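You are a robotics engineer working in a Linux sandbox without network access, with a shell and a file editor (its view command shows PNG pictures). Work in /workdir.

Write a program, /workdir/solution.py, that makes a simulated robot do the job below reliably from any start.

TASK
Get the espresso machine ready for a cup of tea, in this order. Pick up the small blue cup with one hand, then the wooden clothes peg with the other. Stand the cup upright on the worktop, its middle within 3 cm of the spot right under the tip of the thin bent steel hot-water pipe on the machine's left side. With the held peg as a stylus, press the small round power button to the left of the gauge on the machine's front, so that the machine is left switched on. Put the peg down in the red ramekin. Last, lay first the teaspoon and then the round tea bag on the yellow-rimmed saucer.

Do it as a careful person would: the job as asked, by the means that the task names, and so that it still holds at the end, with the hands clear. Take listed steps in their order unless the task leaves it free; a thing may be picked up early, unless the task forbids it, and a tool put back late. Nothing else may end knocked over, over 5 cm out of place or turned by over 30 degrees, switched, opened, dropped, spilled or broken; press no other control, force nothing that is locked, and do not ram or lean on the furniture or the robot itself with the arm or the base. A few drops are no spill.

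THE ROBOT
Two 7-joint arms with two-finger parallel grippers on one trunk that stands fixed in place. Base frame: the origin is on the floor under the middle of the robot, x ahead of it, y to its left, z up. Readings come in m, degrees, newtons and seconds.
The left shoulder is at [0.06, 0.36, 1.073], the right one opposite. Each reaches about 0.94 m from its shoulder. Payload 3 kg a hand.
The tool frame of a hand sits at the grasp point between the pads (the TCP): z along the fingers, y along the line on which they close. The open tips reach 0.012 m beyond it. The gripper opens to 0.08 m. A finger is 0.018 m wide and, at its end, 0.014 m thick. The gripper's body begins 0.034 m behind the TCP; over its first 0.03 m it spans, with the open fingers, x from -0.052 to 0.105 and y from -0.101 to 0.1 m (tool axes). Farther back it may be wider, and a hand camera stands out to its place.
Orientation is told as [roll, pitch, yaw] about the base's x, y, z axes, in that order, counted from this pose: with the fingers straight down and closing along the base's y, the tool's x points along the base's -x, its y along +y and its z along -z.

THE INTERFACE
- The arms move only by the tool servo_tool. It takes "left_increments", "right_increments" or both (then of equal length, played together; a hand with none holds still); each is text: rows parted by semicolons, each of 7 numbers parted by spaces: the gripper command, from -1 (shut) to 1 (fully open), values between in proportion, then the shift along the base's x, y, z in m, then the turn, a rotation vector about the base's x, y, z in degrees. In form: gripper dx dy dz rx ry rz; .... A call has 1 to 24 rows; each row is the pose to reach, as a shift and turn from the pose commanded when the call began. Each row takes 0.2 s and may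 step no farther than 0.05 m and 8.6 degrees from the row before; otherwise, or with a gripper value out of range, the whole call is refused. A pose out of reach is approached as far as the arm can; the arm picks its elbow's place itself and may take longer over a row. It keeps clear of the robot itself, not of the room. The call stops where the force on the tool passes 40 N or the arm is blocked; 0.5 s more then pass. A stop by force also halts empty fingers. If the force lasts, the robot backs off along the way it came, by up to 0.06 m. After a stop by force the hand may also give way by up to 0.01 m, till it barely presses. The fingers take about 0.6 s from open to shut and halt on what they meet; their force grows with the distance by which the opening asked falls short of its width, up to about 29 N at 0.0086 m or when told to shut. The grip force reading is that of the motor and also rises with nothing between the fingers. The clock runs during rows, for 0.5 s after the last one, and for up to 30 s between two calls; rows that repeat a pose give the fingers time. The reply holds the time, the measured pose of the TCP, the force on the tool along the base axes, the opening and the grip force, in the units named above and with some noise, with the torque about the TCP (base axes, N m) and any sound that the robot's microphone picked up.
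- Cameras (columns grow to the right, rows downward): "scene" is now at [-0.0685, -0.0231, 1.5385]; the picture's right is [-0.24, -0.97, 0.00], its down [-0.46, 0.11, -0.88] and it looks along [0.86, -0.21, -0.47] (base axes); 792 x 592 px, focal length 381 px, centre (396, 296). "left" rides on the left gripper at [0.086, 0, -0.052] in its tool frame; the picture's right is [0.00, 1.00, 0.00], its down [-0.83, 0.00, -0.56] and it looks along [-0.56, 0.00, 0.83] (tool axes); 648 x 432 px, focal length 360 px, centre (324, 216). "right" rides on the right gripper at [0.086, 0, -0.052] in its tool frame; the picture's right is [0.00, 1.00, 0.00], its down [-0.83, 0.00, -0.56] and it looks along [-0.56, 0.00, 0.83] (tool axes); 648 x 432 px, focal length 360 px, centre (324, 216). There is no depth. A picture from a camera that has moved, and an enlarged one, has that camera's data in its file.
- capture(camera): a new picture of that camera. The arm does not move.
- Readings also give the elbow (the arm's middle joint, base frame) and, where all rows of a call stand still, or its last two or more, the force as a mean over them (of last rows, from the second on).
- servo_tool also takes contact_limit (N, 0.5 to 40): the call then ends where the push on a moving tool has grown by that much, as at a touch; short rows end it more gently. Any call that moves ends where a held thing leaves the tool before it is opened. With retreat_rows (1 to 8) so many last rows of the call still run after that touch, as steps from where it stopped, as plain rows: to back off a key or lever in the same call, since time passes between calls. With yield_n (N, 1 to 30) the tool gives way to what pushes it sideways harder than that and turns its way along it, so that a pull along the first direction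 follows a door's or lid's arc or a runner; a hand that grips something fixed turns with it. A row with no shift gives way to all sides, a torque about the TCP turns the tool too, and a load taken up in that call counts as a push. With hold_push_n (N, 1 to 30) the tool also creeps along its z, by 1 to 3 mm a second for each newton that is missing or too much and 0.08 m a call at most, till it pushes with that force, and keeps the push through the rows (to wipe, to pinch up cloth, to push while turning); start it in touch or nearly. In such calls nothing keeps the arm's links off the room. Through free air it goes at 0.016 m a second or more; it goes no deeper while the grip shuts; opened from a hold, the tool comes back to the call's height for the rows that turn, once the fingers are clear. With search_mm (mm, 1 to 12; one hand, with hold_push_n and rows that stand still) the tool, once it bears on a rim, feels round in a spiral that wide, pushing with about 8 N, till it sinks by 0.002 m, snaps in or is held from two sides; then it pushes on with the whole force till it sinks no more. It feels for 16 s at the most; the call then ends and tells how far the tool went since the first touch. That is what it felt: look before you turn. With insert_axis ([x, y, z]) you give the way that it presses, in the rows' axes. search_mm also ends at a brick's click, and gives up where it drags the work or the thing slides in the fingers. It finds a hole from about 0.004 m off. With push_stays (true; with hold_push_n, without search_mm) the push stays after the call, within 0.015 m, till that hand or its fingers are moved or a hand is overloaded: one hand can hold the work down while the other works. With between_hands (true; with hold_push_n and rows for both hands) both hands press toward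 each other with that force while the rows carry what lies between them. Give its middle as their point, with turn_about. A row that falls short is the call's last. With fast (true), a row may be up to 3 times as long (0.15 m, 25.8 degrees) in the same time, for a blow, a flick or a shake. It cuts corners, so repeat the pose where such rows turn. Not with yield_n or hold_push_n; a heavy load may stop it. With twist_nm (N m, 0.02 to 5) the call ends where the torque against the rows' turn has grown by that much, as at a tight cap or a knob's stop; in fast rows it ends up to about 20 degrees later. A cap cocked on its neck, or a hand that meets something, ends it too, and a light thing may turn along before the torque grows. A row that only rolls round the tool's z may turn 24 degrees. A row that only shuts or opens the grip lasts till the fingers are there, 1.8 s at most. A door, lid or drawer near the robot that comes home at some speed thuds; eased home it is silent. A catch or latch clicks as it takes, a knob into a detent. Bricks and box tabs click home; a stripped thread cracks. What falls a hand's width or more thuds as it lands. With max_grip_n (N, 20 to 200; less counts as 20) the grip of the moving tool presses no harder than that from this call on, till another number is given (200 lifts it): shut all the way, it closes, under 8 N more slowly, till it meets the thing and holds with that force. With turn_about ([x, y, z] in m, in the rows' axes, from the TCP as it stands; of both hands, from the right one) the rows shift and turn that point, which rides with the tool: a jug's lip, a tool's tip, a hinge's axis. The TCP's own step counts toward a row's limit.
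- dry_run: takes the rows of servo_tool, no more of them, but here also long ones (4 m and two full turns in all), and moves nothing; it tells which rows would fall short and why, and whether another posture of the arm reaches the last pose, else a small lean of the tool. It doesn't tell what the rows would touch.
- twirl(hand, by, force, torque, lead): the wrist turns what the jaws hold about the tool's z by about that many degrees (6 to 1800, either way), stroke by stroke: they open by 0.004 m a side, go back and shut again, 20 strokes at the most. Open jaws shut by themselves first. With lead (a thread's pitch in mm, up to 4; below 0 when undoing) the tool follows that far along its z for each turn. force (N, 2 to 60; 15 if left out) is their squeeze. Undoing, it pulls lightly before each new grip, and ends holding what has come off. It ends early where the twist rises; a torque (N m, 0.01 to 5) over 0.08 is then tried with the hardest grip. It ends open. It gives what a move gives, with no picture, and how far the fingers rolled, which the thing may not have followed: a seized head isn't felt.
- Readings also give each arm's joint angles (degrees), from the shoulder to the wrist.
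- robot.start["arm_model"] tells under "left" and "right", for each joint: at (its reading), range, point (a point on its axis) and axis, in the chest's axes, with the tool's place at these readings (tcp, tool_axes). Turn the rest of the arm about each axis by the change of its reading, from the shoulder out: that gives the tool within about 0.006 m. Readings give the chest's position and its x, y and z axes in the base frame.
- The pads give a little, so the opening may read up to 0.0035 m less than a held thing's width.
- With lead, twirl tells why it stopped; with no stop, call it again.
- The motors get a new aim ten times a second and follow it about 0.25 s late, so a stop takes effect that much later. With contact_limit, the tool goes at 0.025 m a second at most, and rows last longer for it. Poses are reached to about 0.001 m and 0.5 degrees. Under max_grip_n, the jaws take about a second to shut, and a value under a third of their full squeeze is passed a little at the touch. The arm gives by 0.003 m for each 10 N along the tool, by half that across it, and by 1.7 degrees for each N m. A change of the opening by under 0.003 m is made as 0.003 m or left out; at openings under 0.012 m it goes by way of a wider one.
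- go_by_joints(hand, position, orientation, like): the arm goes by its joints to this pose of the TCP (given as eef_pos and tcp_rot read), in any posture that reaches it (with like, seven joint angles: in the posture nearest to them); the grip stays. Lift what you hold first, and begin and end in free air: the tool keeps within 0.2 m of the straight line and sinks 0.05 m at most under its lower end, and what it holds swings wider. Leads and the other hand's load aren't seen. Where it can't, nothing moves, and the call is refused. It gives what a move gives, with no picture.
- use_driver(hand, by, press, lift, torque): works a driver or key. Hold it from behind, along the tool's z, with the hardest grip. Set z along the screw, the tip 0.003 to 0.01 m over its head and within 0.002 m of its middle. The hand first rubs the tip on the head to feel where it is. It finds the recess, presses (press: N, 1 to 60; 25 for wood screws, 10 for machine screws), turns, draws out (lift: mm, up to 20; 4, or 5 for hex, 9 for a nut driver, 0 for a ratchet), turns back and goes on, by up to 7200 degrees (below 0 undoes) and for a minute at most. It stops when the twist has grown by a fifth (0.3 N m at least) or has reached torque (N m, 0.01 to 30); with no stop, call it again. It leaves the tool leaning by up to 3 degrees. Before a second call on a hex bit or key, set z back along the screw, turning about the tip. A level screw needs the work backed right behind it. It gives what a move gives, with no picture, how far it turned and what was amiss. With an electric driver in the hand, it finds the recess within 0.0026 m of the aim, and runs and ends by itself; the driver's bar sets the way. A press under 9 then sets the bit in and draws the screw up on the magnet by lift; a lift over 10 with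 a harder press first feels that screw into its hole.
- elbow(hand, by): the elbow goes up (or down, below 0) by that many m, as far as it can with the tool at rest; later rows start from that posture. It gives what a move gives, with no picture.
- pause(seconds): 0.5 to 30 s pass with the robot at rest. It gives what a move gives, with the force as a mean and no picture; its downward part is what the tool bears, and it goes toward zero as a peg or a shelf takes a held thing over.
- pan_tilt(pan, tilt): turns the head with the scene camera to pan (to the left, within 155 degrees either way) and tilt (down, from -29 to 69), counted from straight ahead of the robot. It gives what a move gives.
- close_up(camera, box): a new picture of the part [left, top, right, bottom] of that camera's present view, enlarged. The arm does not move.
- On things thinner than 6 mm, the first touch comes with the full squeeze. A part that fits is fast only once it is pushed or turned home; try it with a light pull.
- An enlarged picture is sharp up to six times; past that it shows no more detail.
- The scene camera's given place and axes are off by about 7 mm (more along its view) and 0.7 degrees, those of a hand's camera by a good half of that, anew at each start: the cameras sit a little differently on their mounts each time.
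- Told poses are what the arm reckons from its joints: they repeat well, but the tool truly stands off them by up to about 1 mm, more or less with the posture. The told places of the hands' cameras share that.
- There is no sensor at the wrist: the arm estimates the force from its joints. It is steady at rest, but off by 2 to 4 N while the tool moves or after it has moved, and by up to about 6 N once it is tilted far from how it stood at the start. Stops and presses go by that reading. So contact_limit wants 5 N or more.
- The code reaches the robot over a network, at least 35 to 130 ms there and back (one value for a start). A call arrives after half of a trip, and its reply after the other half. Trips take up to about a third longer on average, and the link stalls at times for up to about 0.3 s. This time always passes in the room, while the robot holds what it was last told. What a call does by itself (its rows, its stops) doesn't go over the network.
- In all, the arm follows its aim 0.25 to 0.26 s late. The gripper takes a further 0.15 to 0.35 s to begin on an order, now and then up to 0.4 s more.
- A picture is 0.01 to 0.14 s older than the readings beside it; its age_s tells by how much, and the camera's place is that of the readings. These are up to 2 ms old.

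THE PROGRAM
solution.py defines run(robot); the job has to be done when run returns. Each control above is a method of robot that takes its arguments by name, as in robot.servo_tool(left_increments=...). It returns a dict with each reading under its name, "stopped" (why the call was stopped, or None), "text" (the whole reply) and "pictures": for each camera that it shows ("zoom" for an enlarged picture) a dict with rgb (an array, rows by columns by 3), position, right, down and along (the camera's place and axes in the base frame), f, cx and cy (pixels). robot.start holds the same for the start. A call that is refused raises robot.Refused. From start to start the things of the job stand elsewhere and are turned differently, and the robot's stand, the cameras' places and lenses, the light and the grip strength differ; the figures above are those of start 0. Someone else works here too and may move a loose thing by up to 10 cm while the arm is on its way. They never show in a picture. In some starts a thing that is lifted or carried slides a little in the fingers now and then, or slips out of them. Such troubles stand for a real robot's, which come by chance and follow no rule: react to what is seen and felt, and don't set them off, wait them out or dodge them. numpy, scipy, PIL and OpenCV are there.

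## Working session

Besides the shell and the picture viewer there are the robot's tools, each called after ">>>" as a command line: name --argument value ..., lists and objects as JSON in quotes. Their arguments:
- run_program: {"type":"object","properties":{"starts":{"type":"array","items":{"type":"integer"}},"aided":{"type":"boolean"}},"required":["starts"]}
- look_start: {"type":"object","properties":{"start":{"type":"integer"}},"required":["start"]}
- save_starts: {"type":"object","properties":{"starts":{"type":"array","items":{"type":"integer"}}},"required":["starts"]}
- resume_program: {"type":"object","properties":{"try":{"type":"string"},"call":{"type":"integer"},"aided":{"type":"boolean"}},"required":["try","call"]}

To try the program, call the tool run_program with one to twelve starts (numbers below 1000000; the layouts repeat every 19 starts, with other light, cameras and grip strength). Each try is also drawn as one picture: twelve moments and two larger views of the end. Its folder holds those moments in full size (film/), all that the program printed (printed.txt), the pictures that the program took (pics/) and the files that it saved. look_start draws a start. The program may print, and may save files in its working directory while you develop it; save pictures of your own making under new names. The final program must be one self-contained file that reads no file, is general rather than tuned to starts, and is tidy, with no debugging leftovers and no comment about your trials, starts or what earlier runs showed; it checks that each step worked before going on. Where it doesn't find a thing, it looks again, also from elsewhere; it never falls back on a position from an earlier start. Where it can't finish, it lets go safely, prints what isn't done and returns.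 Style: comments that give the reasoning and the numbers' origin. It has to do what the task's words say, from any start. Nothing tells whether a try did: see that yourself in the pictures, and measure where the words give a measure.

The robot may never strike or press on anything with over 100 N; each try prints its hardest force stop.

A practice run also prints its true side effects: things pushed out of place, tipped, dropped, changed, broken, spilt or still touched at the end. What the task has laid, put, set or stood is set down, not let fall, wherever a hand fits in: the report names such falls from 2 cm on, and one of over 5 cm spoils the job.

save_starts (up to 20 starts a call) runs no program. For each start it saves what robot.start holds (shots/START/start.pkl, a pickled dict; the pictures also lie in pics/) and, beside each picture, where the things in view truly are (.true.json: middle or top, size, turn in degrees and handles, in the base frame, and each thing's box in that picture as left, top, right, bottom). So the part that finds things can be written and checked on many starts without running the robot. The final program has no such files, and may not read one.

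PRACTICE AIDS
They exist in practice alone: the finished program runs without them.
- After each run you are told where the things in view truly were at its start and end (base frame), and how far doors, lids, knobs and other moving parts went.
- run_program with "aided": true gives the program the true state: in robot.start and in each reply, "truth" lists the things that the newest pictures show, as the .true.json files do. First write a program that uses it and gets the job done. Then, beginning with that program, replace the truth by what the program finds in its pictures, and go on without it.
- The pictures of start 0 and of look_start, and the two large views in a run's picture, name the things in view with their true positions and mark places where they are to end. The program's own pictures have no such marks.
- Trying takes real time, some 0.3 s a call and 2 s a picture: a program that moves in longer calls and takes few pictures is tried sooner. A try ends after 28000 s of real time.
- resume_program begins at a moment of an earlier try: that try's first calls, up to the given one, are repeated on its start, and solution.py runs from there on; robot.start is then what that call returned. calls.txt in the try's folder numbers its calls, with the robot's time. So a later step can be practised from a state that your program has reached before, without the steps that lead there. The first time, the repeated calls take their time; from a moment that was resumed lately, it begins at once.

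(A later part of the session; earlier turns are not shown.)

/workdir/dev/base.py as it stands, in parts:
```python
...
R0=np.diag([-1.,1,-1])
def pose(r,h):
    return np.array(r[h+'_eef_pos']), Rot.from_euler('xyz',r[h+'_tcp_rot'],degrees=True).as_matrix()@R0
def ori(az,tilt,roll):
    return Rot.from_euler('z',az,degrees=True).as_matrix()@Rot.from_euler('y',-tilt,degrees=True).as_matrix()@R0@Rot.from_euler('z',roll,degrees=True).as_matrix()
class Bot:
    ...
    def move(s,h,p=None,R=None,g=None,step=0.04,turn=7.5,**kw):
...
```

View /workdir/dev/m2.png

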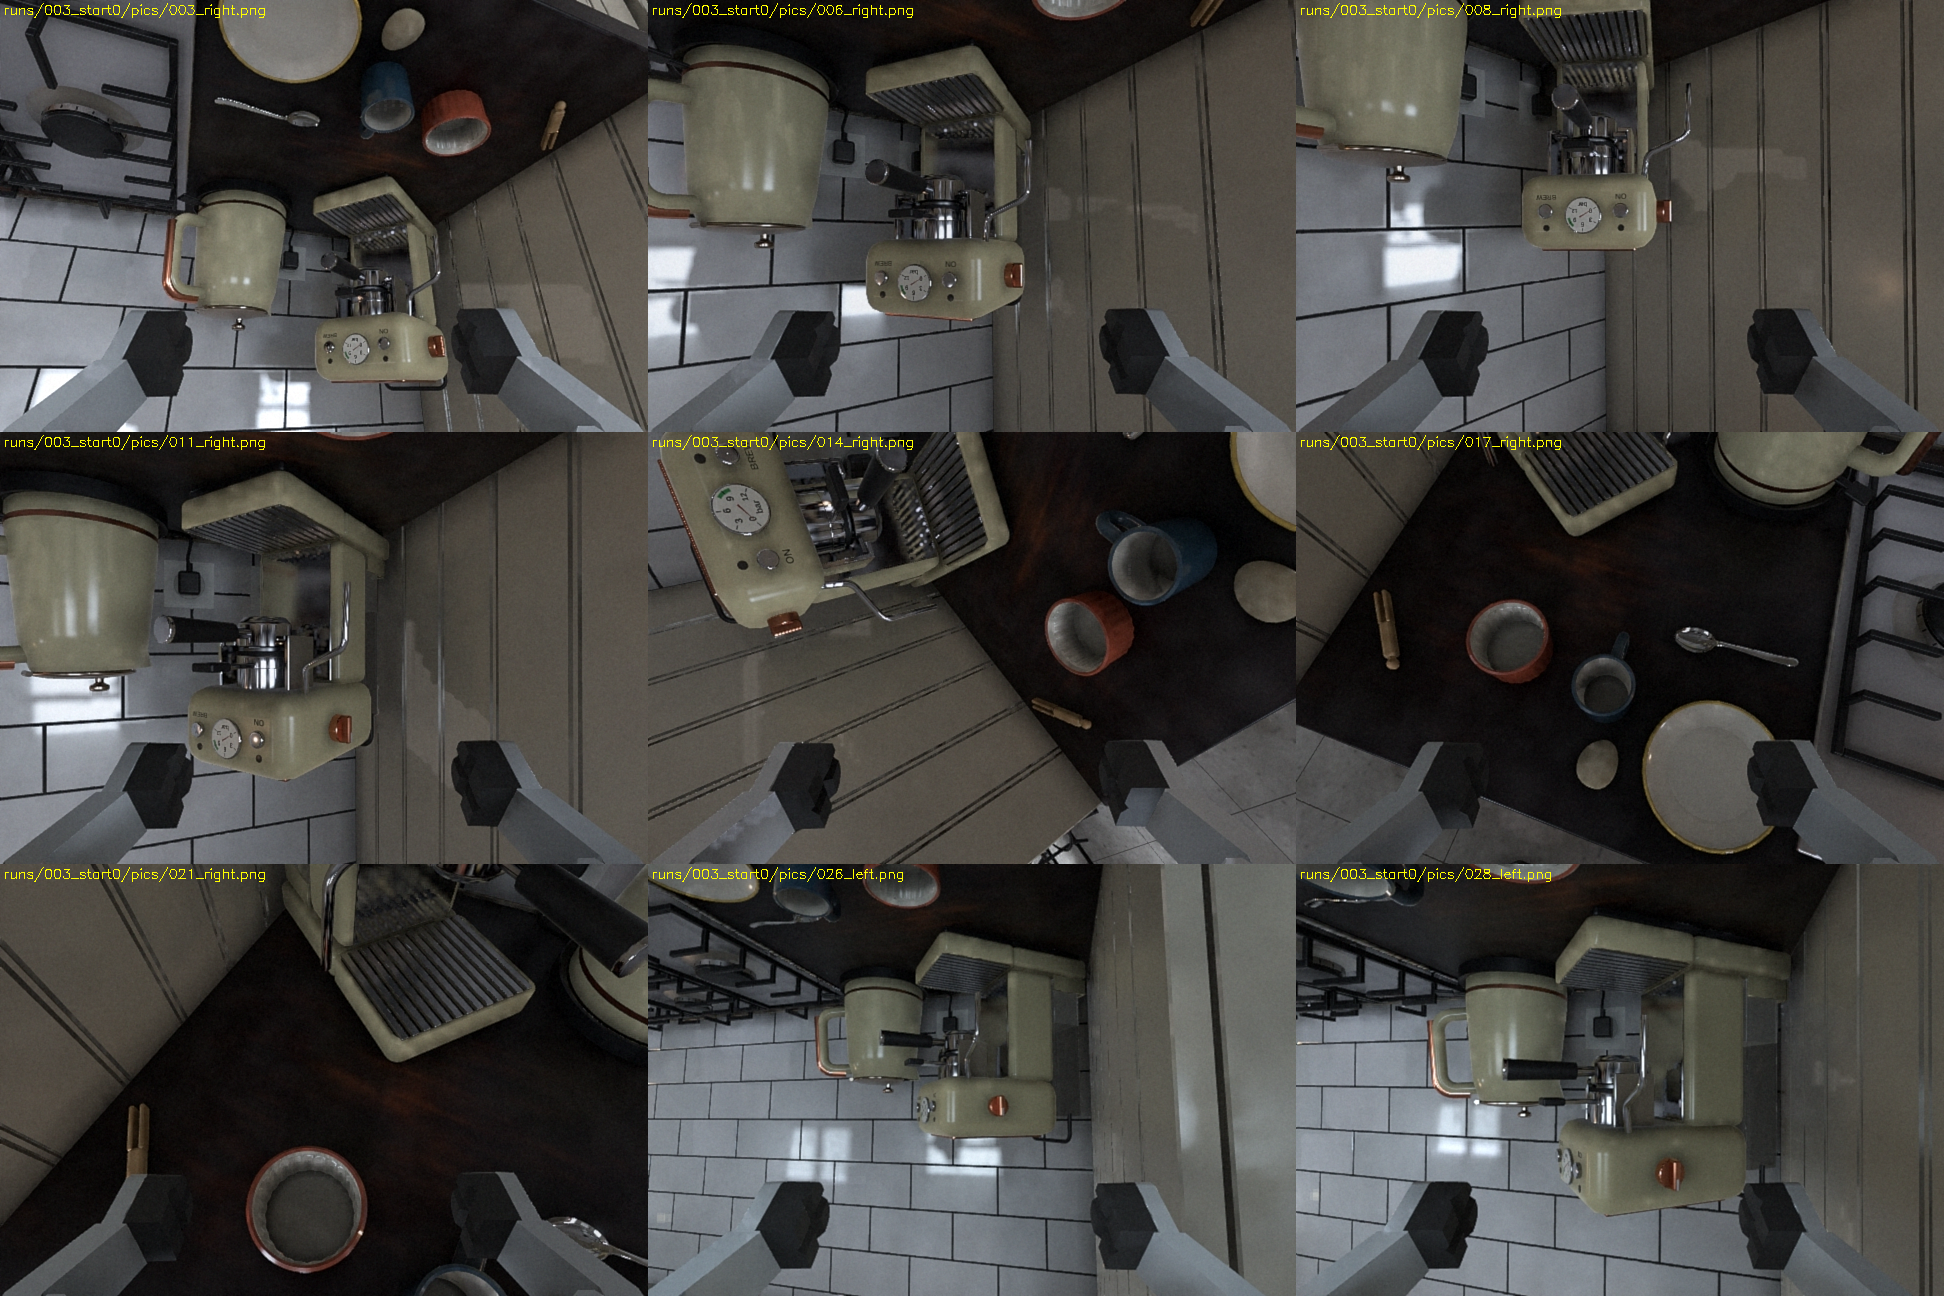

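View /workdir/dev/m3.png

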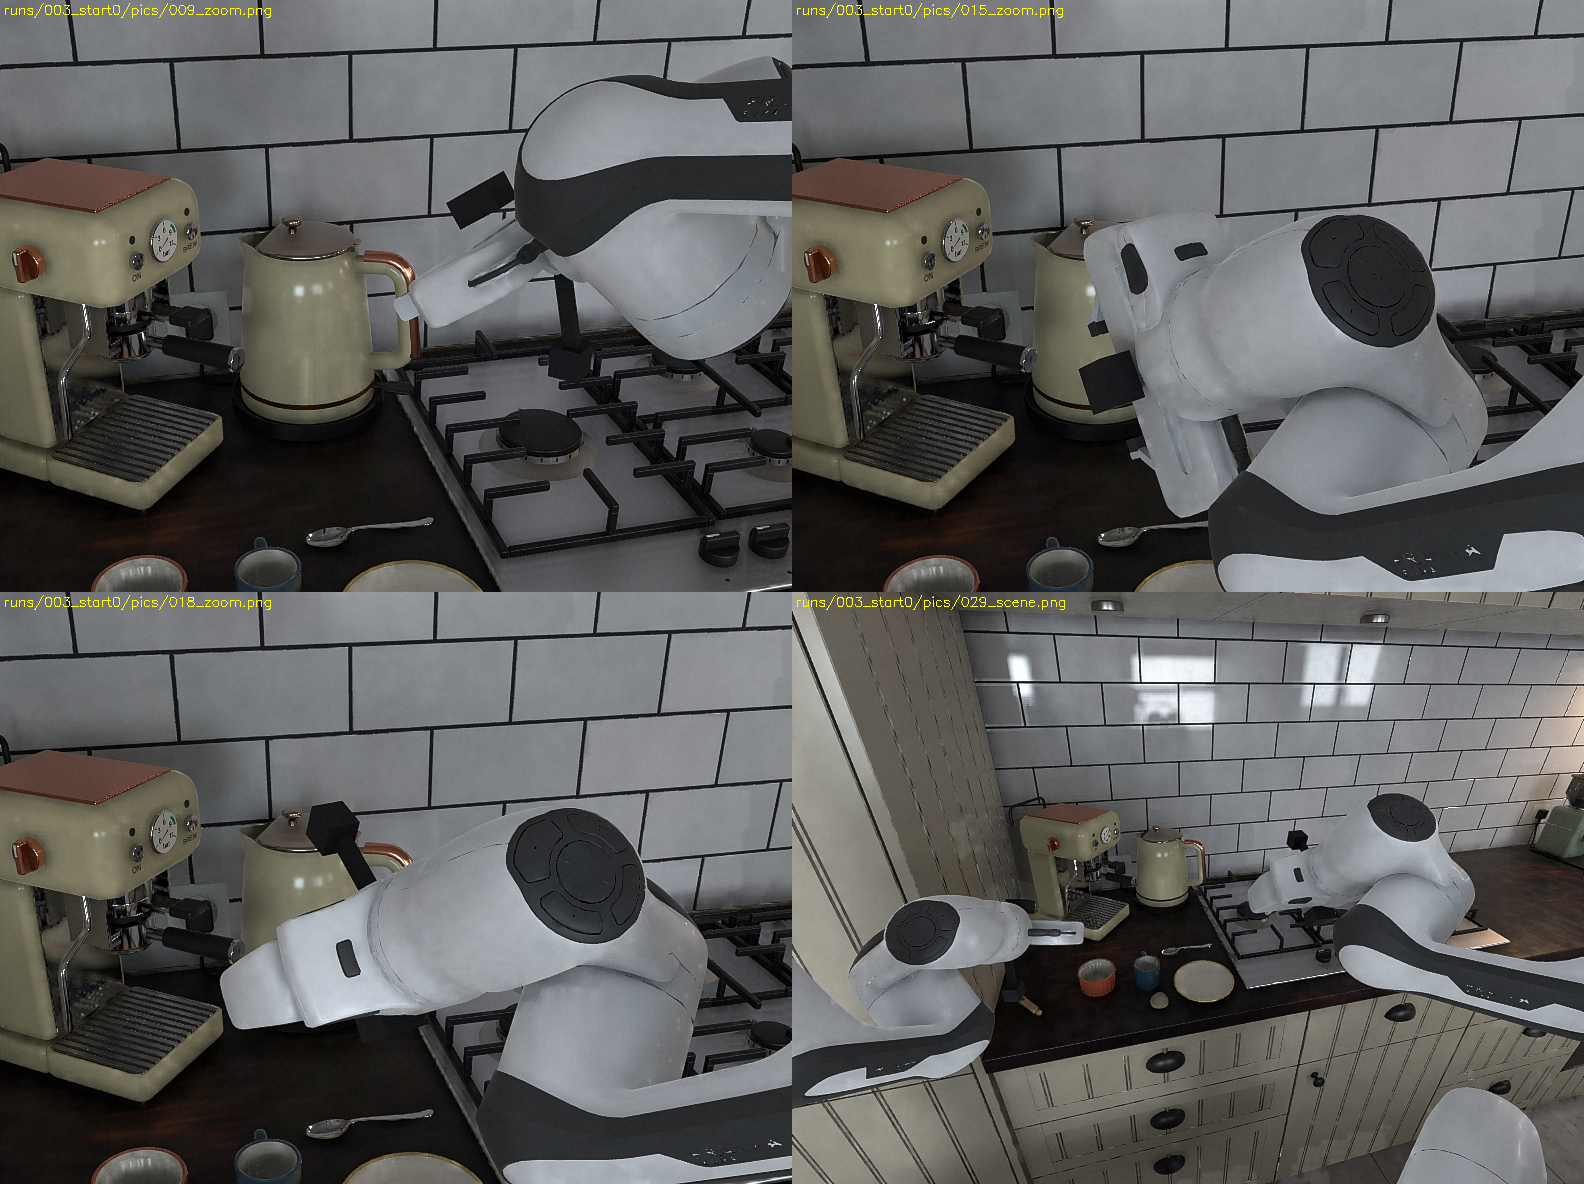

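```bash
cd /workdir; cat > dev/geo.py <<'E'
import json,glob,cv2,numpy as np
def load(run,n):
    f=glob.glob(f'{run}/pics/{n:03d}_*.png')[0] if isinstance(n,int) else f'{run}/pics/{n}.png'
    c={k:np.array(v) if isinstance(v,list) else v for k,v in json.load(open(f[:-4]+'.json')).items()}
    c['rgb']=cv2.imread(f)[...,::-1].copy(); return c
def ray(c,u,v):
    d=c['along']+c['right']*(u-c['cx'])/c['f']+c['down']*(v-c['cy'])/c['f']; return d/np.linalg.norm(d)
def proj(c,P):
    d=np.asarray(P)-c['position']; z=d@c['along']; return np.stack([c['cx']+c['f']*(d@c['right'])/z,c['cy']+c['f']*(d@c['down'])/z],-1)
def tri(obs):
    A=np.zeros((3,3));b=np.zeros(3)
    for c,u,v in obs:
        d=ray(c,u,v);M=np.eye(3)-np.outer(d,d);A+=M;b+=M@c['position']
    P=np.linalg.solve(A,b); return P,[np.round(np.linalg.norm(proj(c,P)-[u,v]),1) for c,u,v in obs]
def onz(c,u,v,z):
    d=ray(c,u,v); return c['position']+d*(z-c['position'][2])/d[2]
E
cat > dev/t1.py <<'E'
from geo import *
C={n:load('../runs/003_start0',n) for n in (3,6,8,11,14,17,21,23,26,28,29)}
P={'on':{3:(384,343),6:(302,279),8:(324,210),11:(258,308),14:(120,127)},
'gauge':{3:(356,349),6:(267,283),8:(287,215),11:(227,306),14:(93,78)},
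'lamp':{3:(385,361),6:(303,297),8:(324,228),11:(259,327),14:(95,133)},
'tip':{6:(380,141),8:(392,84),11:(347,151),21:(327,106),28:(349,151),26:(330,142)},
'bend1':{3:(436,276),6:(380,193),8:(391,135),11:(345,211),28:(347,226),14:(242,187)},
'bend2':{3:(410,295),6:(340,218),8:(351,155),11:(307,236),28:(332,246),14:(206,154)},
'pf':{3:(326,261),6:(229,171),8:(269,97),11:(160,198),28:(207,205)},
'lever':{11:(192,236),28:(243,238),6:(240,212),26:(257,198)},
'trayFL':{21:(399,186),17:(279,95),14:(352,110),11:(283,62)},
'trayFR':{21:(533,122),17:(378,43),11:(183,88),6:(219,78)},
'knob':{3:(239,324),6:(117,243),8:(102,175),11:(99,254),28:(228,248),26:(240,224)},
'dial':{3:(441,347),6:(369,276),8:(374,211),11:(346,297),28:(375,310),26:(351,242)},
'lidFL':{3:(387,383),6:(323,321),8:(343,249),11:(283,348)},
}
m=np.array([0.927,0.078,0]); a=np.radians(-38); ex=np.array([np.cos(a),np.sin(a),0]); ey=np.array([-np.sin(a),np.cos(a),0])
for k,o in P.items():
    p,e=tri([(C[n],*uv) for n,uv in o.items()]); print(k,p.round(4),'M',np.round([(p-m)@ex,(p-m)@ey],4),np.array(e))
for n,uv in [(21,(0,345)),(21,(283,48)),(17,(0,190)),(17,(134,0)),(14,(450,372)),(14,(645,268)),(17,(0,290)),(17,(300,415)),(17,(515,320)),(17,(558,60)),(3,(195,0)),(3,(192,210)),(3,(572,0)),(3,(647,42))]:
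    print(n,uv,onz(C[n],*uv,0.92).round(3))
E
cd dev; python3 t1.py
```

```text
on [ 0.8294 -0.0189  1.1964] M [-0.0173 -0.1364] [3.5 1.1 0.1 0.9 6.3]
gauge [ 0.8649 -0.0457  1.2018] M [ 0.0273 -0.1357] [3.2 0.7 0.7 0.7 7.3]
lamp [ 0.832  -0.0167  1.2172] M [-0.0165 -0.1331] [2.  2.  0.3 0.2 4.9]
tip [0.7853 0.0591 1.0452] M [-0.1    -0.1022] [ 5.1  3.9  4.3  7.7  1.8 11.8]
bend1 [0.7869 0.0564 1.103 ] M [-0.0971 -0.1032] [ 4.   3.4  0.8  4.2 10.   1.5]
bend2 [0.8277 0.0316 1.1266] M [-0.0497 -0.0977] [4.4 1.  2.  1.6 7.1 2.4]
pf [ 0.8144 -0.1085  1.0886] M [ 0.0261 -0.2162] [3.4 3.1 1.8 0.5 1.9]
lever [ 0.8503 -0.0822  1.1254] M [ 0.0382 -0.1734] [1.1 2.7 2.6 0.2]
trayFL [0.8093 0.0038 0.9517] M [-0.0471 -0.1309] [2.4 0.9 1.2 2.3]
trayFR [ 0.9416 -0.0876  0.9416] M [ 0.1134 -0.1215] [10.3  6.3  5.4  6.8]
knob [ 1.0143 -0.1984  1.1531] M [ 0.239  -0.1641] [3.3 1.6 1.6 1.1 1.3 0.2]
dial [0.8316 0.078  1.1963] M [-0.0751 -0.0587] [1.8 1.9 0.9 2.8 2.1 3.1]
lidFL [8.2710e-01 5.0000e-04 1.2417e+00] M [-0.031  -0.1226] [13.6  5.2  6.1  6.8]
21 (0, 345) [0.54  0.241 0.92 ]
21 (283, 48) [0.978 0.233 0.92 ]
17 (0, 190) [0.596 0.28  0.92 ]
17 (134, 0) [0.923 0.289 0.92 ]
14 (450, 372) [0.51  0.232 0.92 ]
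14 (645, 268) [ 0.502 -0.066  0.92 ]
17 (0, 290) [0.498 0.204 0.92 ]
17 (300, 415) [ 0.497 -0.14   0.92 ]
17 (515, 320) [ 0.649 -0.314  0.92 ]
17 (558, 60) [ 1.005 -0.314  0.92 ]
3 (195, 0) [ 0.601 -0.324  0.92 ]
3 (192, 210) [ 1.066 -0.311  0.92 ]
3 (572, 0) [0.478 0.011 0.92 ]
3 (647, 42) [0.484 0.128 0.92 ]
```

```bash
cd /workdir/dev; cat > t2.py <<'E'
from geo import *
ims=[]
for n in (3,14,17,21):
    c=load('../runs/003_start0',n); im=cv2.resize(c['rgb'][...,::-1],None,fx=1.5,fy=1.5); im=(255*(im/255.)**0.6).astype(np.uint8)
    t=np.linspace(0,2*np.pi,24)
    for (x,y,z,r) in [(0.646,-0.104,0.978,0.029),(0.646,0.009,0.965,0.042),(0.59,-0.23,0.939,0.07),(0.56,-0.12,0.925,0.022)]:
        for u,v in proj(c,np.c_[x+r*np.cos(t),y+r*np.sin(t),z+0*t]): cv2.circle(im,(int(u*1.5),int(v*1.5)),1,(0,255,0),-1)
    for x in np.arange(0.5,1.0,0.02):
        u,v=proj(c,[x,0.24,0.92]); cv2.circle(im,(int(u*1.5),int(v*1.5)),1,(0,255,255),-1)
    u,v=proj(c,[0.822,-0.022,1.203]); cv2.circle(im,(int(u*1.5),int(v*1.5)),2,(0,0,255),-1)
    ims.append(im); print(c['age_s'],c['position'])
cv2.imwrite('m1.png',np.vstack([np.hstack(ims[:2]),np.hstack(ims[2:])]))
E
python3 t2.py
```

```text
0.045 [ 0.3548 -0.2848  1.2512]
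0.038 [ 0.5405 -0.2459  1.2303]
0.02 [ 0.557  -0.1492  1.3005]
0.048 [ 0.6119 -0.0273  1.2198]
```

View /workdir/dev/m1.png

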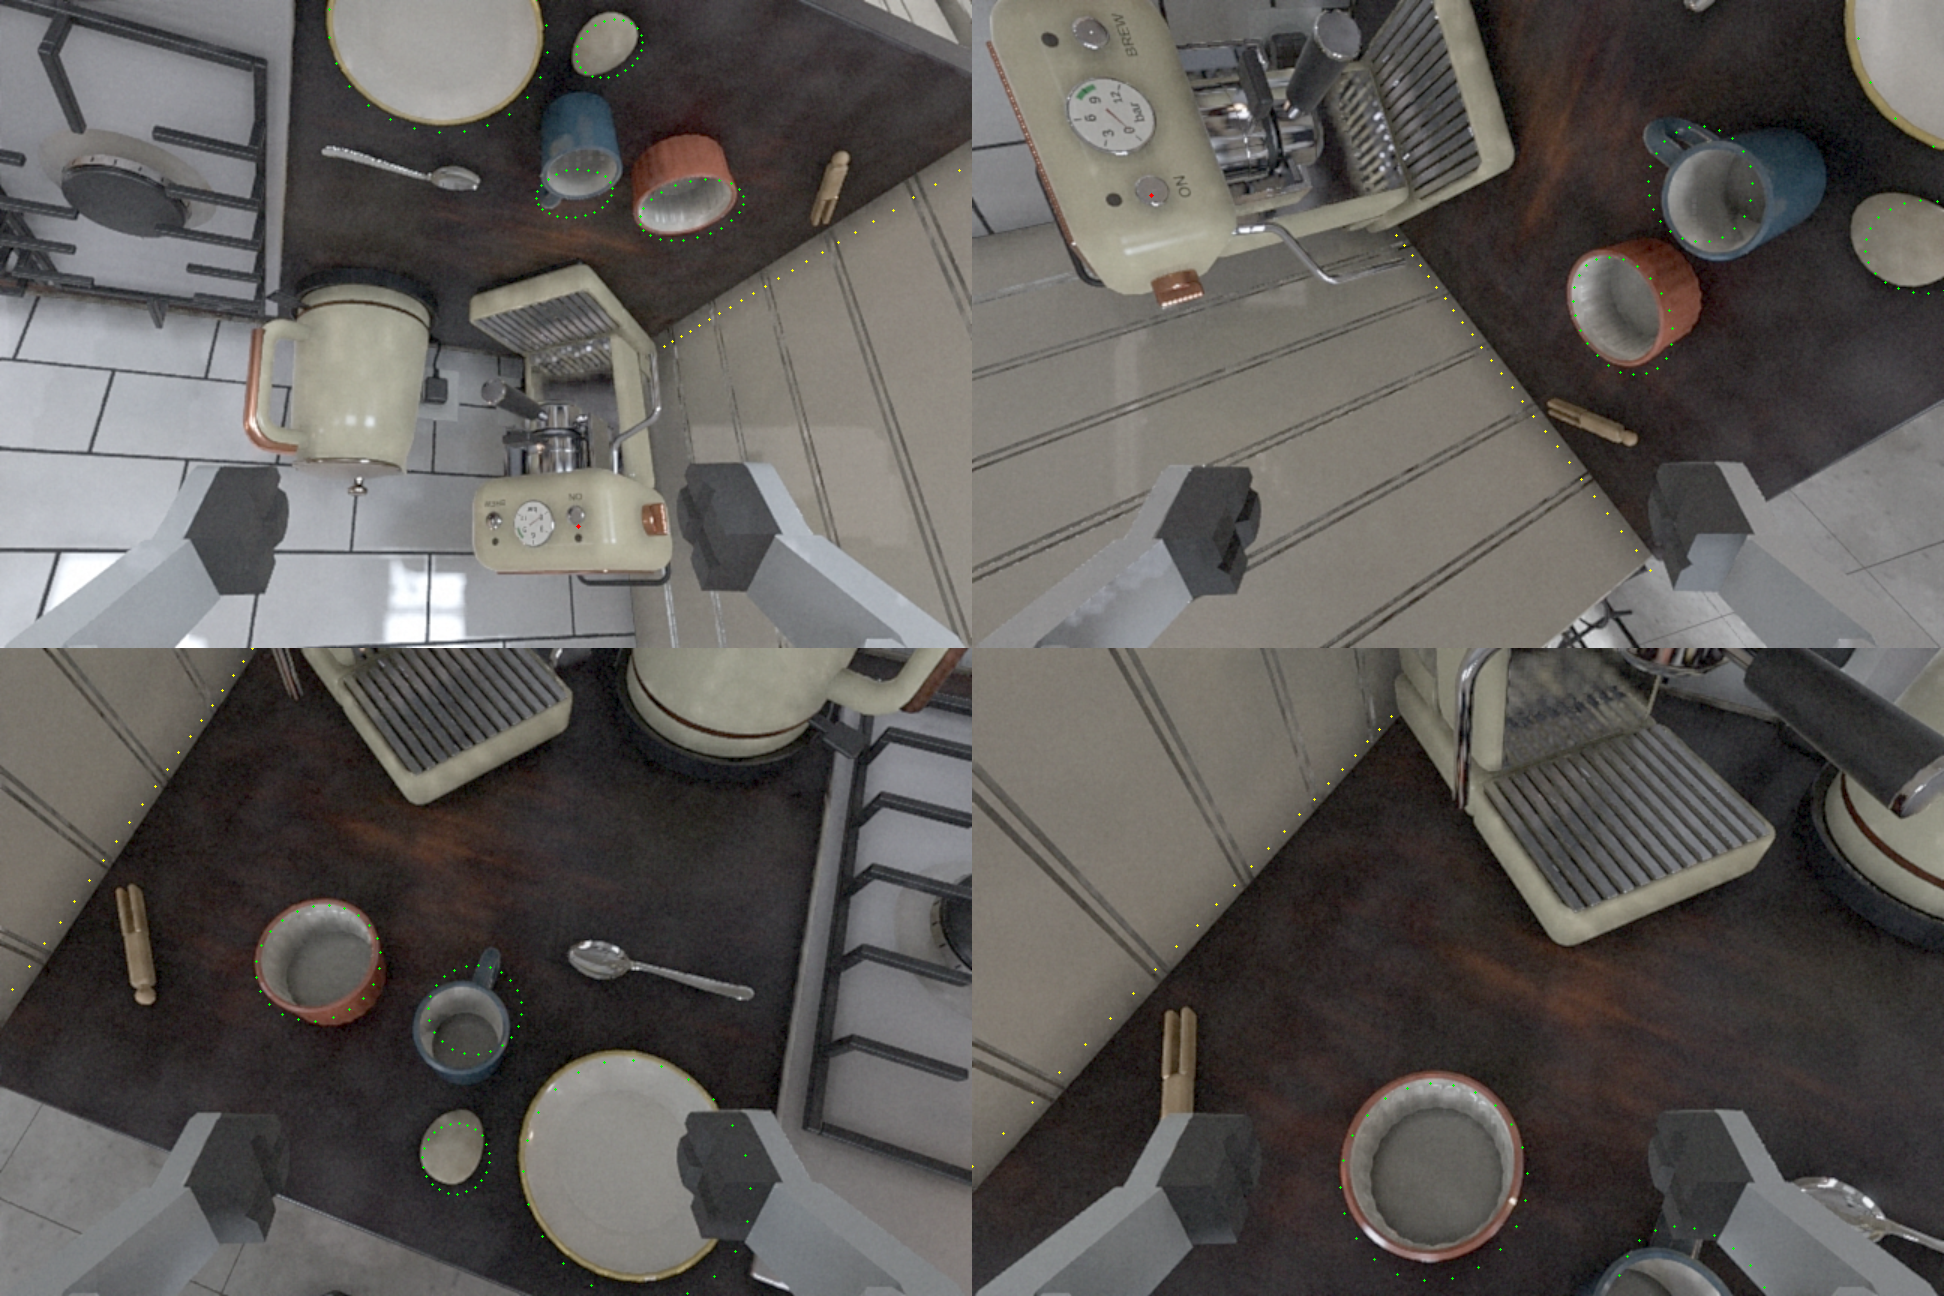

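```bash
cd /workdir; cat > dev/kin.py <<'E'
def skew_turn(axis, angle):
    x,y,z=axis; K=np.array([[0,-z,y],[z,0,-x],[-y,x,0]])
    a=np.asarray(angle)[...,None,None]
    return np.eye(3)+np.sin(a)*K+(1-np.cos(a))*(K@K)
class Chain:
    def __init__(s,start,h):
        m=start['arm_model'][h]; c=np.array(start['chest position'])
        s.at=np.radians(m['at']); s.lo,s.hi=np.radians(m['range']).T
        s.pt=np.array(m['point'])+c; s.ax=np.array(m['axis']); s.ax/=np.linalg.norm(s.ax,axis=1)[:,None]
        s.tcp=np.array(m['tcp'])+c; s.R=Rot.from_matrix(np.array(m['tool_axes']).T).as_matrix()
    def links(s,q):
        q=np.atleast_2d(q); R=np.broadcast_to(np.eye(3),(len(q),3,3)); t=np.zeros((len(q),3)); out=[]
        for j in range(7):
            T=skew_turn(s.ax[j],q[:,j]-s.at[j]); t=t+np.einsum('nij,nj->ni',R,s.pt[j]-T@s.pt[j]); R=R@T; out.append((R,t))
        return out
    def fk(s,q):
        R,t=s.links(q)[-1]; return R@s.tcp+t,R@s.R
    def jac(s,q):
        L=s.links(q); p=L[-1][0]@s.tcp+L[-1][1]; J=np.zeros((len(p),6,7))
        for j,(R,t) in enumerate(L):
            a=R@s.ax[j]; J[:,:3,j]=np.cross(a,p-(R@s.pt[j]+t)); J[:,3:,j]=a*0.3
        return p,L[-1][0]@s.R,J
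    def ik(s,p,R,q,n=40):
        q=np.atleast_2d(q).copy()
        for _ in range(n):
            pp,RR,J=s.jac(q); e=np.c_[p-pp,0.3*Rot.from_matrix(R@RR.transpose(0,2,1)).as_rotvec()]
            d=(J.transpose(0,2,1)@np.linalg.solve(J@J.transpose(0,2,1)+1e-5*np.eye(6),e[...,None]))[...,0]
            d/=np.maximum(1,np.abs(d).max(1)/0.3)[:,None]; q=np.clip(q+d,s.lo,s.hi)
        return q,np.linalg.norm(e,axis=1)
E
cat dev/base.py dev/kin.py > solution.py; cat >> solution.py <<'E'
def run(robot):
    b=Bot(robot); C={h:Chain(robot.start,h) for h in ('left','right')}
    Q=lambda h:np.radians(b.last[h+'_joint angles'])
    def gj(h,q):
        p,R=C[h].fk(np.radians(q)); t=b.last['time_s']
        try:
            b.last=robot.go_by_joints(hand=h,position=[float(x) for x in p[0]],orientation=[float(x) for x in Rot.from_matrix(R[0]@R0).as_euler('xyz',degrees=True)],like=[float(x) for x in q])
        except robot.Refused as e: print('refused',e); return
        print('gj',np.round(q,1),'->',b.last[h+'_joint angles'],'dt %.1f'%(b.last['time_s']-t),np.round(pose(b.last,h)[0]-p[0],4),b.last['stopped'],np.round(C[h].fk(Q(h))[0][0]-pose(b.last,h)[0],4))
    def sv(h,d,R=None):
        q=Q(h); p,Ra=C[h].fk(q); R=Ra[0] if R is None else R; rv=Rot.from_matrix(R@Ra[0].T).as_rotvec()
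        for i in range(1,21): q=C[h].ik(p[0]+np.array(d)*i/20,Rot.from_rotvec(rv*i/20).as_matrix()@Ra[0],q,5)[0]
        b.move(h,p[0]+d,R); print('     pred',np.degrees(q[0]).round(1))
    gj('left',[0,-50,0,120,0,110,0])
    print(b.last['text'])
    gj('right',[7,-20,8,120,3,80,15])
    gj('right',[-30,-40,60,125,30,70,15])
    sv('right',[0.05,0,0]); sv('right',[0,0.05,0]); sv('right',[0,0,0.05]);sv('right',[0,0,0]);sv('right',[0.1,-0.05,0])
    gj('right',[60,-40,-50,125,-60,50,-150])
    sv('right',[0.05,0,0]); sv('right',[0,0.05,0]); sv('right',[0,0,0.05])
    gj('right',[20,10,0,90,0,20,-180])
    sv('right',[0.03,0,0]); sv('right',[0,0.03,0]); sv('right',[0,0,0.05])
    gj('right',[20,10,0,80,-100,10,-80])
    sv('right',[-0.05,0,0]); sv('right',[0,-0.05,0]); sv('right',[0,0,0.05])
    gj('right',[20,10,0,80,100,-20,-200])
    gj('right',[21,10,0,80,100,-20,-200])
    gj('right',[-10,20,0,60,0,30,-180])
    for i in range(8): sv('right',[0.02,0,0])
    gj('right',[0,-50,0,120,0,110,0])
    gj('left',[40,-30,0,140,0,60,0])
    gj('left',[0,-40,70,130,40,60,-90])
    robot.capture(camera='scene')
    sv('left',[0.05,0,0]); sv('left',[0,-0.05,0]); sv('left',[0,0,-0.05])
    b.last=robot.elbow(hand='left',by=-0.05); print(b.last['left_joint angles'],b.last['left_elbow'])
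    robot.capture(camera='scene')
E
```

```text
(no output)
```

>>> run_program --starts '[0]'

```text
start 0: the program ran to its end; ended at 65 s after 40 calls; force stops 0; side effects: none; picture: runs/004_start0/film.png
truly, at the start (base frame, m): espresso cup middle [0.646, -0.104, 0.949], turned 0.0 degrees; dolly peg middle [0.619, 0.163, 0.926], turned 130.0 degrees; hot water spout spot top [0.777, 0.066, 0.92], turned 0.0 degrees; espresso power button middle [0.824, -0.02, 1.203], slid to -0.0 (shut 0.0, open 0.003); ramekin middle [0.646, 0.009, 0.943], turned -2.0 degrees; teaspoon middle [0.725, -0.223, 0.927], turned 96.0 degrees; saucer middle [0.59, -0.23, 0.929], turned 0.0 degrees; tea bag middle [0.56, -0.12, 0.925]
truly, at the end (base frame, m): espresso cup middle [0.646, -0.104, 0.949], turned 0.0 degrees; dolly peg middle [0.619, 0.163, 0.926], turned 130.0 degrees; hot water spout spot top [0.777, 0.066, 0.92], turned 0.0 degrees; espresso power button middle [0.824, -0.02, 1.203], slid to -0.0 (shut 0.0, open 0.003); ramekin middle [0.646, 0.009, 0.943], turned -2.0 degrees; teaspoon middle [0.725, -0.223, 0.927], turned 96.0 degrees; saucer middle [0.59, -0.23, 0.929], turned 0.0 degrees; tea bag middle [0.56, -0.12, 0.925]
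truly, parts that move: espresso power button slides from 0 (shut) to 3 (open) mm: -0 at the start, -0 to -0 on the way, -0 at the end; fridge door turns from 0 (shut) to 100 (open) degrees: 0 at the start, 0 to 0 on the way, 0 at the end; far hob knob turns from 0 (shut) to 160 (open) degrees: 0 at the start, 0 to 0 on the way, 0 at the end; brew button slides from 0 (shut) to 3 (open) mm: -0 at the start, -0 to -0 on the way, -0 at the end; hot water dial turns from 0 (shut) to 90 (open) degrees: 0 at the start, 0 to 0 on the way, 0 at the end; group head clamp slides from 0 (shut) to 9 (open) mm: 0 at the start, 0 to 0 on the way, 0 at the end; middle front hob knob turns from 0 (shut) to 160 (open) degrees: 0 at the start, 0 to 0 on the way, 0 at the end; middle back hob knob turns from 0 (shut) to 160 (open) degrees: 0 at the start, 0 to 0 on the way, 0 at the end
 43.9 err [-0.0013  0.0002 -0.0019] 0.17 [-9.4, 40.1, 0.4, 26.6, -1.6, 43.4, -178.8] [0.323, -0.403, 1.261] [-0.4, 1.1, -0.9] 0.08
     pred [  -9.1   47.5   -0.8   13.    -0.2   49.4 -179.2]
right t 44.8 err [-0.02   -0.0001  0.0004] 0.11 [-9.4, 40.1, 0.4, 26.6, -1.5, 43.4, -178.8] [0.3231, -0.403, 1.262] [0.5, 1.3, -0.9] 0.08
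     pred [  -8.8   50.1   -1.7   10.1    0.3   49.7 -178.9]
right t 45.6 err [-0.0195 -0.0005  0.0002] 0.19 [-9.4, 40.1, 0.4, 26.7, -1.5, 43.1, -178.8] [0.3231, -0.403, 1.262] [0.6, 1.5, -1.3] 0.08
     pred [  -8.8   49.4   -1.7   11.3    0.4   49.4 -178.9]
right t 46.7 err [-0.0201 -0.0004 -0.    ] 0.04 [-9.4, 40.0, 0.4, 26.7, -1.5, 43.2, -178.8] [0.3231, -0.403, 1.262] [0.5, 1.2, -1.1] 0.08
     pred [  -8.4   40.4   -1.7   27.8    0.2   41.7 -178.9]
right t 48.3 err [-0.0172 -0.0012 -0.0045] 0.21 [-9.4, 41.3, 0.3, 25.0, -1.4, 43.9, -178.9] [0.327, -0.4039, 1.2559] [1.4, 1.3, -2.4] 0.08
     pred [-8.500e+00  4.070e+01 -1.700e+00  2.710e+01  1.000e-01  4.200e+01
 -1.789e+02]
right t 49.9 err [-0.0208  0.0013  0.0026] 0.6 [-9.5, 41.9, 0.7, 23.7, -1.1, 44.3, -179.5] [0.3289, -0.404, 1.2529] [0.1, 1.1, -0.2] 0.08
     pred [  -8.5   42.6   -1.9   24.4    0.4   43.3 -179. ]
right t 50.8 err [-0.02   -0.      0.0005] 0.03 [-9.5, 41.9, 0.7, 23.7, -1.1, 44.3, -179.5] [0.3289, -0.404, 1.2529] [0.0, 1.1, -0.2] 0.08
     pred [  -8.6   39.2   -1.1   30.3    0.2   40.4 -179.5]
gj [  0 -50   0 120   0 110   0] -> [-0.4, -50.0, 0.0, 120.0, 0.2, 110.1, -0.2] dt 5.0 [ 0.     -0.0005 -0.0002] None [-0.0004 -0.0003  0.0001]
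gj [ 40 -30   0 140   0  60   0] -> [39.3, -29.9, 0.7, 139.8, 0.2, 60.2, -0.1] dt 2.0 [ 0.0002 -0.0005 -0.0001] None [-0.0001  0.0001  0.0007]
gj [  0 -40  70 130  40  60 -90] -> [0.6, -39.2, 69.9, 130.2, 39.1, 59.3, -89.4] dt 2.9 [-0.0005 -0.0004 -0.0006] None [-0.0003  0.0003 -0.0002]
left t 61.8 err [0.001  0.0005 0.0003] 0.15 [-5.9, -35.1, 71.4, 128.5, 36.8, 57.4, -92.9] [-0.0911, 0.266, 1.3471] [0.1, 0.0, 0.6] 0.08
     pred [ -6.  -35.3  71.6 128.5  36.9  57.4 -93. ]
left t 62.9 err [-0.0002  0.0005  0.0003] 0.16 [-17.7, -32.4, 83.5, 119.4, 34.8, 57.6, -88.8] [-0.0691, 0.233, 1.3449] [0.2, -0.2, 0.8] 0.08
     pred [-17.8 -32.3  83.6 119.4  34.9  57.5 -89. ]
left t 63.9 err [-0.     -0.0002 -0.0003] 0.11 [-21.9, -31.8, 90.8, 123.1, 36.9, 50.7, -89.8] [-0.065, 0.221, 1.3411] [0.1, 0.3, 0.5] 0.08
     pred [-21.9 -32.6  90.5 123.   37.7  51.2 -90.2]
[-22.9, -47.4, 86.6, 121.3, 53.0, 60.6, -99.3] [-0.1189, 0.1951, 1.2898]
```

```bash
cd /workdir; grep -E '^(gj|refused|left t|right t|     pred)' runs/004_start0/printed.txt | head -42 | cut -c1-170
```

```text
gj [  0 -50   0 120   0 110   0] -> [0.2, -50.0, -0.2, 120.0, 0.0, 110.1, -0.1] dt 1.8 [-0.0002  0.0006 -0.0003] None [-0.0001 -0.0002  0.0001]
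gj [  7 -20   8 120   3  80  15] -> [7.0, -20.1, 8.1, 120.2, 3.1, 79.9, 15.0] dt 1.8 [-0.0004  0.0003 -0.0001] None [-0.0004  0.0006 -0.0007]
gj [-30 -40  60 125  30  70  15] -> [-28.0, -37.9, 59.0, 125.3, 28.0, 68.9, 16.5] dt 2.2 [ 0.0001  0.0002 -0.0005] None [-0.     -0.0004 -0.0001]
right t 6.9 err [ 0.0002 -0.0002  0.0013] 0.17 [-36.9, -30.0, 65.6, 119.1, 23.2, 66.4, 17.4] [0.0019, -0.223, 1.3642] [-0.1, -0.3, 0.9] 0.08
     pred [-37.4 -30.6  66.  119.2  24.   66.5  17. ]
right t 8.0 err [-0.0003 -0.001  -0.0006] 0.63 [-43.7, -28.0, 75.9, 112.6, 22.0, 67.4, 23.4] [0.021, -0.2121, 1.3611] [1.1, -0.9, 0.3] 0.08
     pred [-43.4 -27.4  75.8 112.6  21.6  67.1  23.2]
right t 9.0 err [ 0.0001  0.0004 -0.0001] 0.23 [-43.1, -26.9, 73.2, 106.1, 20.2, 73.9, 24.0] [0.0252, -0.219, 1.3662] [0.6, -0.5, 0.1] 0.08
     pred [-43.6 -27.4  73.3 106.   20.5  74.2  23.8]
right t 9.9 err [-0.0003  0.0006 -0.0004] 0.12 [-43.2, -27.0, 73.4, 106.1, 20.2, 74.0, 24.1] [0.0249, -0.2189, 1.3649] [1.0, 0.8, 0.0] 0.08
     pred [-43.1 -26.9  73.2 106.1  20.2  73.9  24. ]
right t 11.2 err [-0.     -0.0005  0.0001] 0.1 [-71.9, -21.5, 93.6, 96.6, 16.9, 73.1, 18.1] [0.1012, -0.2199, 1.3651] [0.4, 0.3, -0.4] 0.08
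     pred [-71.9 -21.5  93.7  96.6  16.8  73.   18.2]
gj [  60  -40  -50  125  -60   50 -150] -> [58.1, -38.9, -49.2, 125.3, -58.3, 48.5, -151.0] dt 4.8 [-0.0004 -0.0005 -0.0001] None [ 0.     -0.0003  0.    ]
right t 17.8 err [ 0.0004  0.0001 -0.0005] 0.16 [65.5, -30.2, -58.2, 117.5, -54.2, 44.2, -153.7] [0.074, -0.4991, 1.368] [0.6, 0.3, -0.3] 0.08
     pred [  66.1  -30.8  -58.4  117.5  -54.7   44.6 -153.5]
right t 19.6 err [0.0004 0.0002 0.0008] 0.09 [66.4, -26.9, -55.0, 117.4, -53.2, 44.9, -149.4] [0.0811, -0.48, 1.3759] [-0.1, 1.5, -0.4] 0.08
     pred [  66.8  -27.3  -55.2  117.5  -53.8   45.1 -149.1]
right t 20.9 err [-0.0006  0.0005 -0.0001] 0.02 [68.7, -27.6, -53.7, 110.8, -50.5, 51.5, -153.0] [0.0839, -0.48, 1.3759] [1.4, 2.0, -0.3] 0.08
     pred [  68.   -27.1  -53.4  110.8  -49.8   51.  -153.4]
gj [  20   10    0   90    0   20 -180] -> [23.6, 10.0, -3.9, 89.9, 1.5, 20.3, -181.1] dt 2.2 [ 0.0002 -0.0001  0.    ] None [-0.0004 -0.      0.0001]
right t 24.2 err [-0.0002 -0.0004 -0.0008] 0.24 [22.0, 15.6, -3.2, 82.3, 3.4, 22.2, -183.0] [0.2141, -0.3029, 1.355] [1.8, -0.6, 0.1] 0.08
     pred [  22.2   15.8   -3.4   81.9    3.6   22.6 -183.2]
right t 25.2 err [-0.0004  0.0006  0.0007] 0.17 [24.7, 17.7, -4.1, 79.2, -0.5, 23.0, -178.0] [0.2211, -0.2921, 1.3492] [-0.1, 0.6, -0.7] 0.08
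     pred [  25.    17.9   -4.4   79.1   -0.2   23.2 -178.3]
right t 26.2 err [ 0.0003  0.0002 -0.0001] 0.3 [23.9, 19.8, -3.3, 68.7, -0.4, 31.7, -178.4] [0.2298, -0.2902, 1.3428] [0.1, 0.0, -1.2] 0.08
     pred [ 2.440e+01  1.970e+01 -4.000e+00  6.890e+01 -1.000e-01  3.130e+01
gj [  20   10    0   80 -100   10  -80] -> [22.1, 10.0, -2.4, 80.0, -99.6, 9.8, -79.8] dt 3.1 [-0.0004  0.0002  0.0007] None [ 0.0004 -0.0001 -0.0008]
right t 30.4 err [ 0.0001 -0.0007 -0.0009] 0.06 [23.7, 0.8, -1.4, 90.8, -105.3, 12.6, -74.4] [0.14, -0.3269, 1.3881] [1.2, 0.7, -1.7] 0.08
     pred [  23.7    0.9   -1.5   90.6 -104.8   12.6  -74.9]
right t 31.5 err [-0.0006  0.0004 -0.0001] 0.16 [20.9, -2.1, -3.9, 92.9, -111.4, 7.2, -68.5] [0.128, -0.34, 1.3919] [-0.2, 1.4, -1.9] 0.08
     pred [  21.1   -2.    -4.1   92.9 -111.4    7.3  -68.5]
right t 32.5 err [ 0.0007 -0.      0.0001] 0.38 [20.4, -1.3, -4.1, 89.5, -88.2, 6.2, -91.8] [0.133, -0.339, 1.391] [0.2, 1.0, -3.1] 0.08
     pred [ 20.5  -1.3  -4.3  89.4 -89.5   5.9 -90.5]
gj [  20   10    0   80  100  -20 -200] -> [17.3, 9.8, 3.2, 81.1, 96.4, -20.2, -196.9] dt 5.2 [ 0.0002 -0.0003  0.0003] None [ 0.0002  0.0006 -0.0002]
gj [  21   10    0   80  100  -20 -200] -> [17.9, 9.6, 3.6, 81.5, 95.7, -20.3, -196.2] dt 0.9 [-0.0004 -0.0001 -0.0001] None [ 0.0002 -0.0008  0.0004]
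gj [ -10   20    0   60    0   30 -180] -> [-9.7, 20.0, -0.3, 60.0, -0.1, 30.0, -179.8] dt 3.1 [ 0.0002 -0.0003 -0.0001] None [-0.0001  0.0013  0.0001]
right t 42.7 err [0.0003 0.0002 0.0003] 0.11 [-9.4, 26.8, -0.3, 49.2, -0.6, 34.0, -179.3] [0.2729, -0.396, 1.318] [1.4, 0.8, -2.5] 0.08
     pred [  -9.4   26.7   -0.4   49.5   -0.4   33.8 -179.4]
right t 43.9 err [-0.0013  0.0002 -0.0019] 0.17 [-9.4, 40.1, 0.4, 26.6, -1.6, 43.4, -178.8] [0.323, -0.403, 1.261] [-0.4, 1.1, -0.9] 0.08
     pred [  -9.1   47.5   -0.8   13.    -0.2   49.4 -179.2]
right t 44.8 err [-0.02   -0.0001  0.0004] 0.11 [-9.4, 40.1, 0.4, 26.6, -1.5, 43.4, -178.8] [0.3231, -0.403, 1.262] [0.5, 1.3, -0.9] 0.08
```

```bash
cd /workdir; cat dev/base.py dev/kin.py > solution.py; cat >> solution.py <<'E'
def run(robot):
    b=Bot(robot)
    b.move('left',[0.33,0.12,1.2],ori(0,0,0))
    b.move('right',[0.33,-0.17,1.3],ori(90,56,0))
    robot.close_up(camera='right',box=[124,50,524,316]);robot.capture(camera='right')
    b.move('left',[0.33,0.12,1.2],ori(-90,0,0))
    robot.close_up(camera='right',box=[124,50,524,316]);robot.capture(camera='right')
    b.move('left',g=-1);b.move('left',g=-1); print(b.last['text'])
    robot.close_up(camera='right',box=[224,50,424,183]);robot.capture(camera='left')
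    b.move('left',[0.33,0.12,1.2],ori(0,0,0))
    robot.close_up(camera='right',box=[224,50,424,183])
    robot.capture(camera='scene')
    b.move('left',g=1);b.move('left',g=1)
    robot.close_up(camera='left',box=[90,290,240,410]);robot.close_up(camera='left',box=[420,290,570,410])
    pickle.dump((b.log,{k:v for k,v in robot.start.items() if k!='pictures'}),open('log.pkl','wb'))
E
```

```text
(no output)
```

>>> run_program --starts '[6]'

```text
start 6: the program ran to its end; ended at 17 s after 18 calls; force stops 0; side effects: none; picture: runs/005_start6/film.png
truly, at the start (base frame, m): espresso cup middle [0.774, -0.124, 0.949], turned 0.0 degrees; dolly peg middle [0.718, 0.137, 0.926], turned 143.0 degrees; hot water spout spot top [0.827, 0.116, 0.92], turned 0.0 degrees; espresso power button middle [0.874, 0.03, 1.203], slid to -0.0 (shut 0.0, open 0.003); ramekin middle [0.608, 0.044, 0.943], turned 79.0 degrees; teaspoon middle [0.799, -0.21, 0.927], turned -15.0 degrees; saucer middle [0.64, -0.18, 0.929], turned 0.0 degrees; tea bag middle [0.61, -0.07, 0.925]
truly, at the end (base frame, m): espresso cup middle [0.774, -0.124, 0.949], turned 0.0 degrees; dolly peg middle [0.718, 0.137, 0.926], turned 143.0 degrees; espresso power button middle [0.874, 0.03, 1.203], slid to -0.0 (shut 0.0, open 0.003); ramekin middle [0.608, 0.044, 0.943], turned 79.0 degrees; teaspoon middle [0.799, -0.21, 0.927], turned -15.0 degrees; saucer middle [0.64, -0.18, 0.929], turned 0.0 degrees; tea bag middle [0.61, -0.07, 0.925]
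truly, parts that move: espresso power button slides from 0 (shut) to 3 (open) mm: -0 at the start, -0 to -0 on the way, -0 at the end
left t 1.8 err [-0.0006  0.0002 -0.0002] 0.1 [20.5, -37.6, 15.7, 133.5, 9.6, 83.3, 31.9] [-0.0699, 0.3851, 1.372] [-0.1, 1.3, -1.6] 0.08
right t 5.2 err [-0.0002  0.0004 -0.0002] 0.2 [56.5, -64.9, -27.4, 147.3, 21.2, 59.2, -59.7] [-0.0491, -0.5939, 1.2741] [-1.5, 2.3, 2.3] 0.08
left t 8.6 err [ 0.0003 -0.0006 -0.0002] 0.22 [41.1, -35.7, 0.4, 133.6, 0.4, 82.3, -48.7] [-0.0289, 0.4369, 1.378] [-0.4, 0.7, -0.4] 0.08
left t 10.4 err [0.0001 0.     0.    ] 0.3 [41.0, -35.7, 0.5, 133.6, 0.4, 82.3, -48.5] [-0.0289, 0.436, 1.3781] [-0.4, 0.8, -0.5] 0.0
left t 11.2 err [0. 0. 0.] 0.0 [41.0, -35.7, 0.5, 133.6, 0.4, 82.3, -48.5] [-0.0289, 0.436, 1.3781] [-0.5, 0.7, -0.5] 0.0
time_s: 11.2
left_eef_pos: [0.3304, 0.1194, 1.1998]
left_tcp_rot: [-0.2, 0.0, -89.8]
left_ft_force: [-0.5, 0.7, -0.5]
left_mean force: [-0.43, 0.78, -0.42]
left_moment: [-0.03, 0.03, -0.06]
left_opening: 0.0
left_grip_force: 19.2
left_joint angles: [41.0, -35.7, 0.5, 133.6, 0.4, 82.3, -48.5]
left_elbow: [-0.0289, 0.436, 1.3781]
right_eef_pos: [0.3299, -0.1698, 1.3002]
right_tcp_rot: [0.0, -56.0, 89.9]
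right_ft_force: [-2.0, 1.5, 2.0]
right_mean force: [-2.0, 1.5, 2.04]
right_moment: [-0.14, -0.15, -0.18]
right_opening: 0.08
right_grip_force: 0.0
right_joint angles: [56.4, -64.8, -27.3, 147.2, 21.2, 59.3, -59.4]
right_elbow: [-0.049, -0.593, 1.274]
left joints allow a turn about the tool's z of: [230.0, -230.0]
chest position: [0.0002, -0.0002, 1.0732]
chest axes: [[1.0, 0.0, 0.0], [0.0, 1.0, 0.0], [0.0, 0.0, 1.0]]
head pan, tilt: [-13.5, 36.3]
left t 14.4 err [-0.0001  0.0004  0.    ] 0.37 [20.7, -37.6, 15.6, 133.5, 9.2, 83.2, 32.0] [-0.069, 0.3849, 1.372] [0.0, 0.6, -1.1] 0.0
left t 16.0 err [ 0.0002 -0.0001  0.0002] 0.2 [20.8, -37.6, 15.6, 133.5, 9.2, 83.2, 31.9] [-0.069, 0.3849, 1.372] [0.1, 0.5, -1.1] 0.08
left t 16.8 err [0. 0. 0.] 0.0 [20.8, -37.6, 15.6, 133.5, 9.2, 83.2, 31.9] [-0.069, 0.3849, 1.372] [0.0, 0.5, -1.0] 0.08
```

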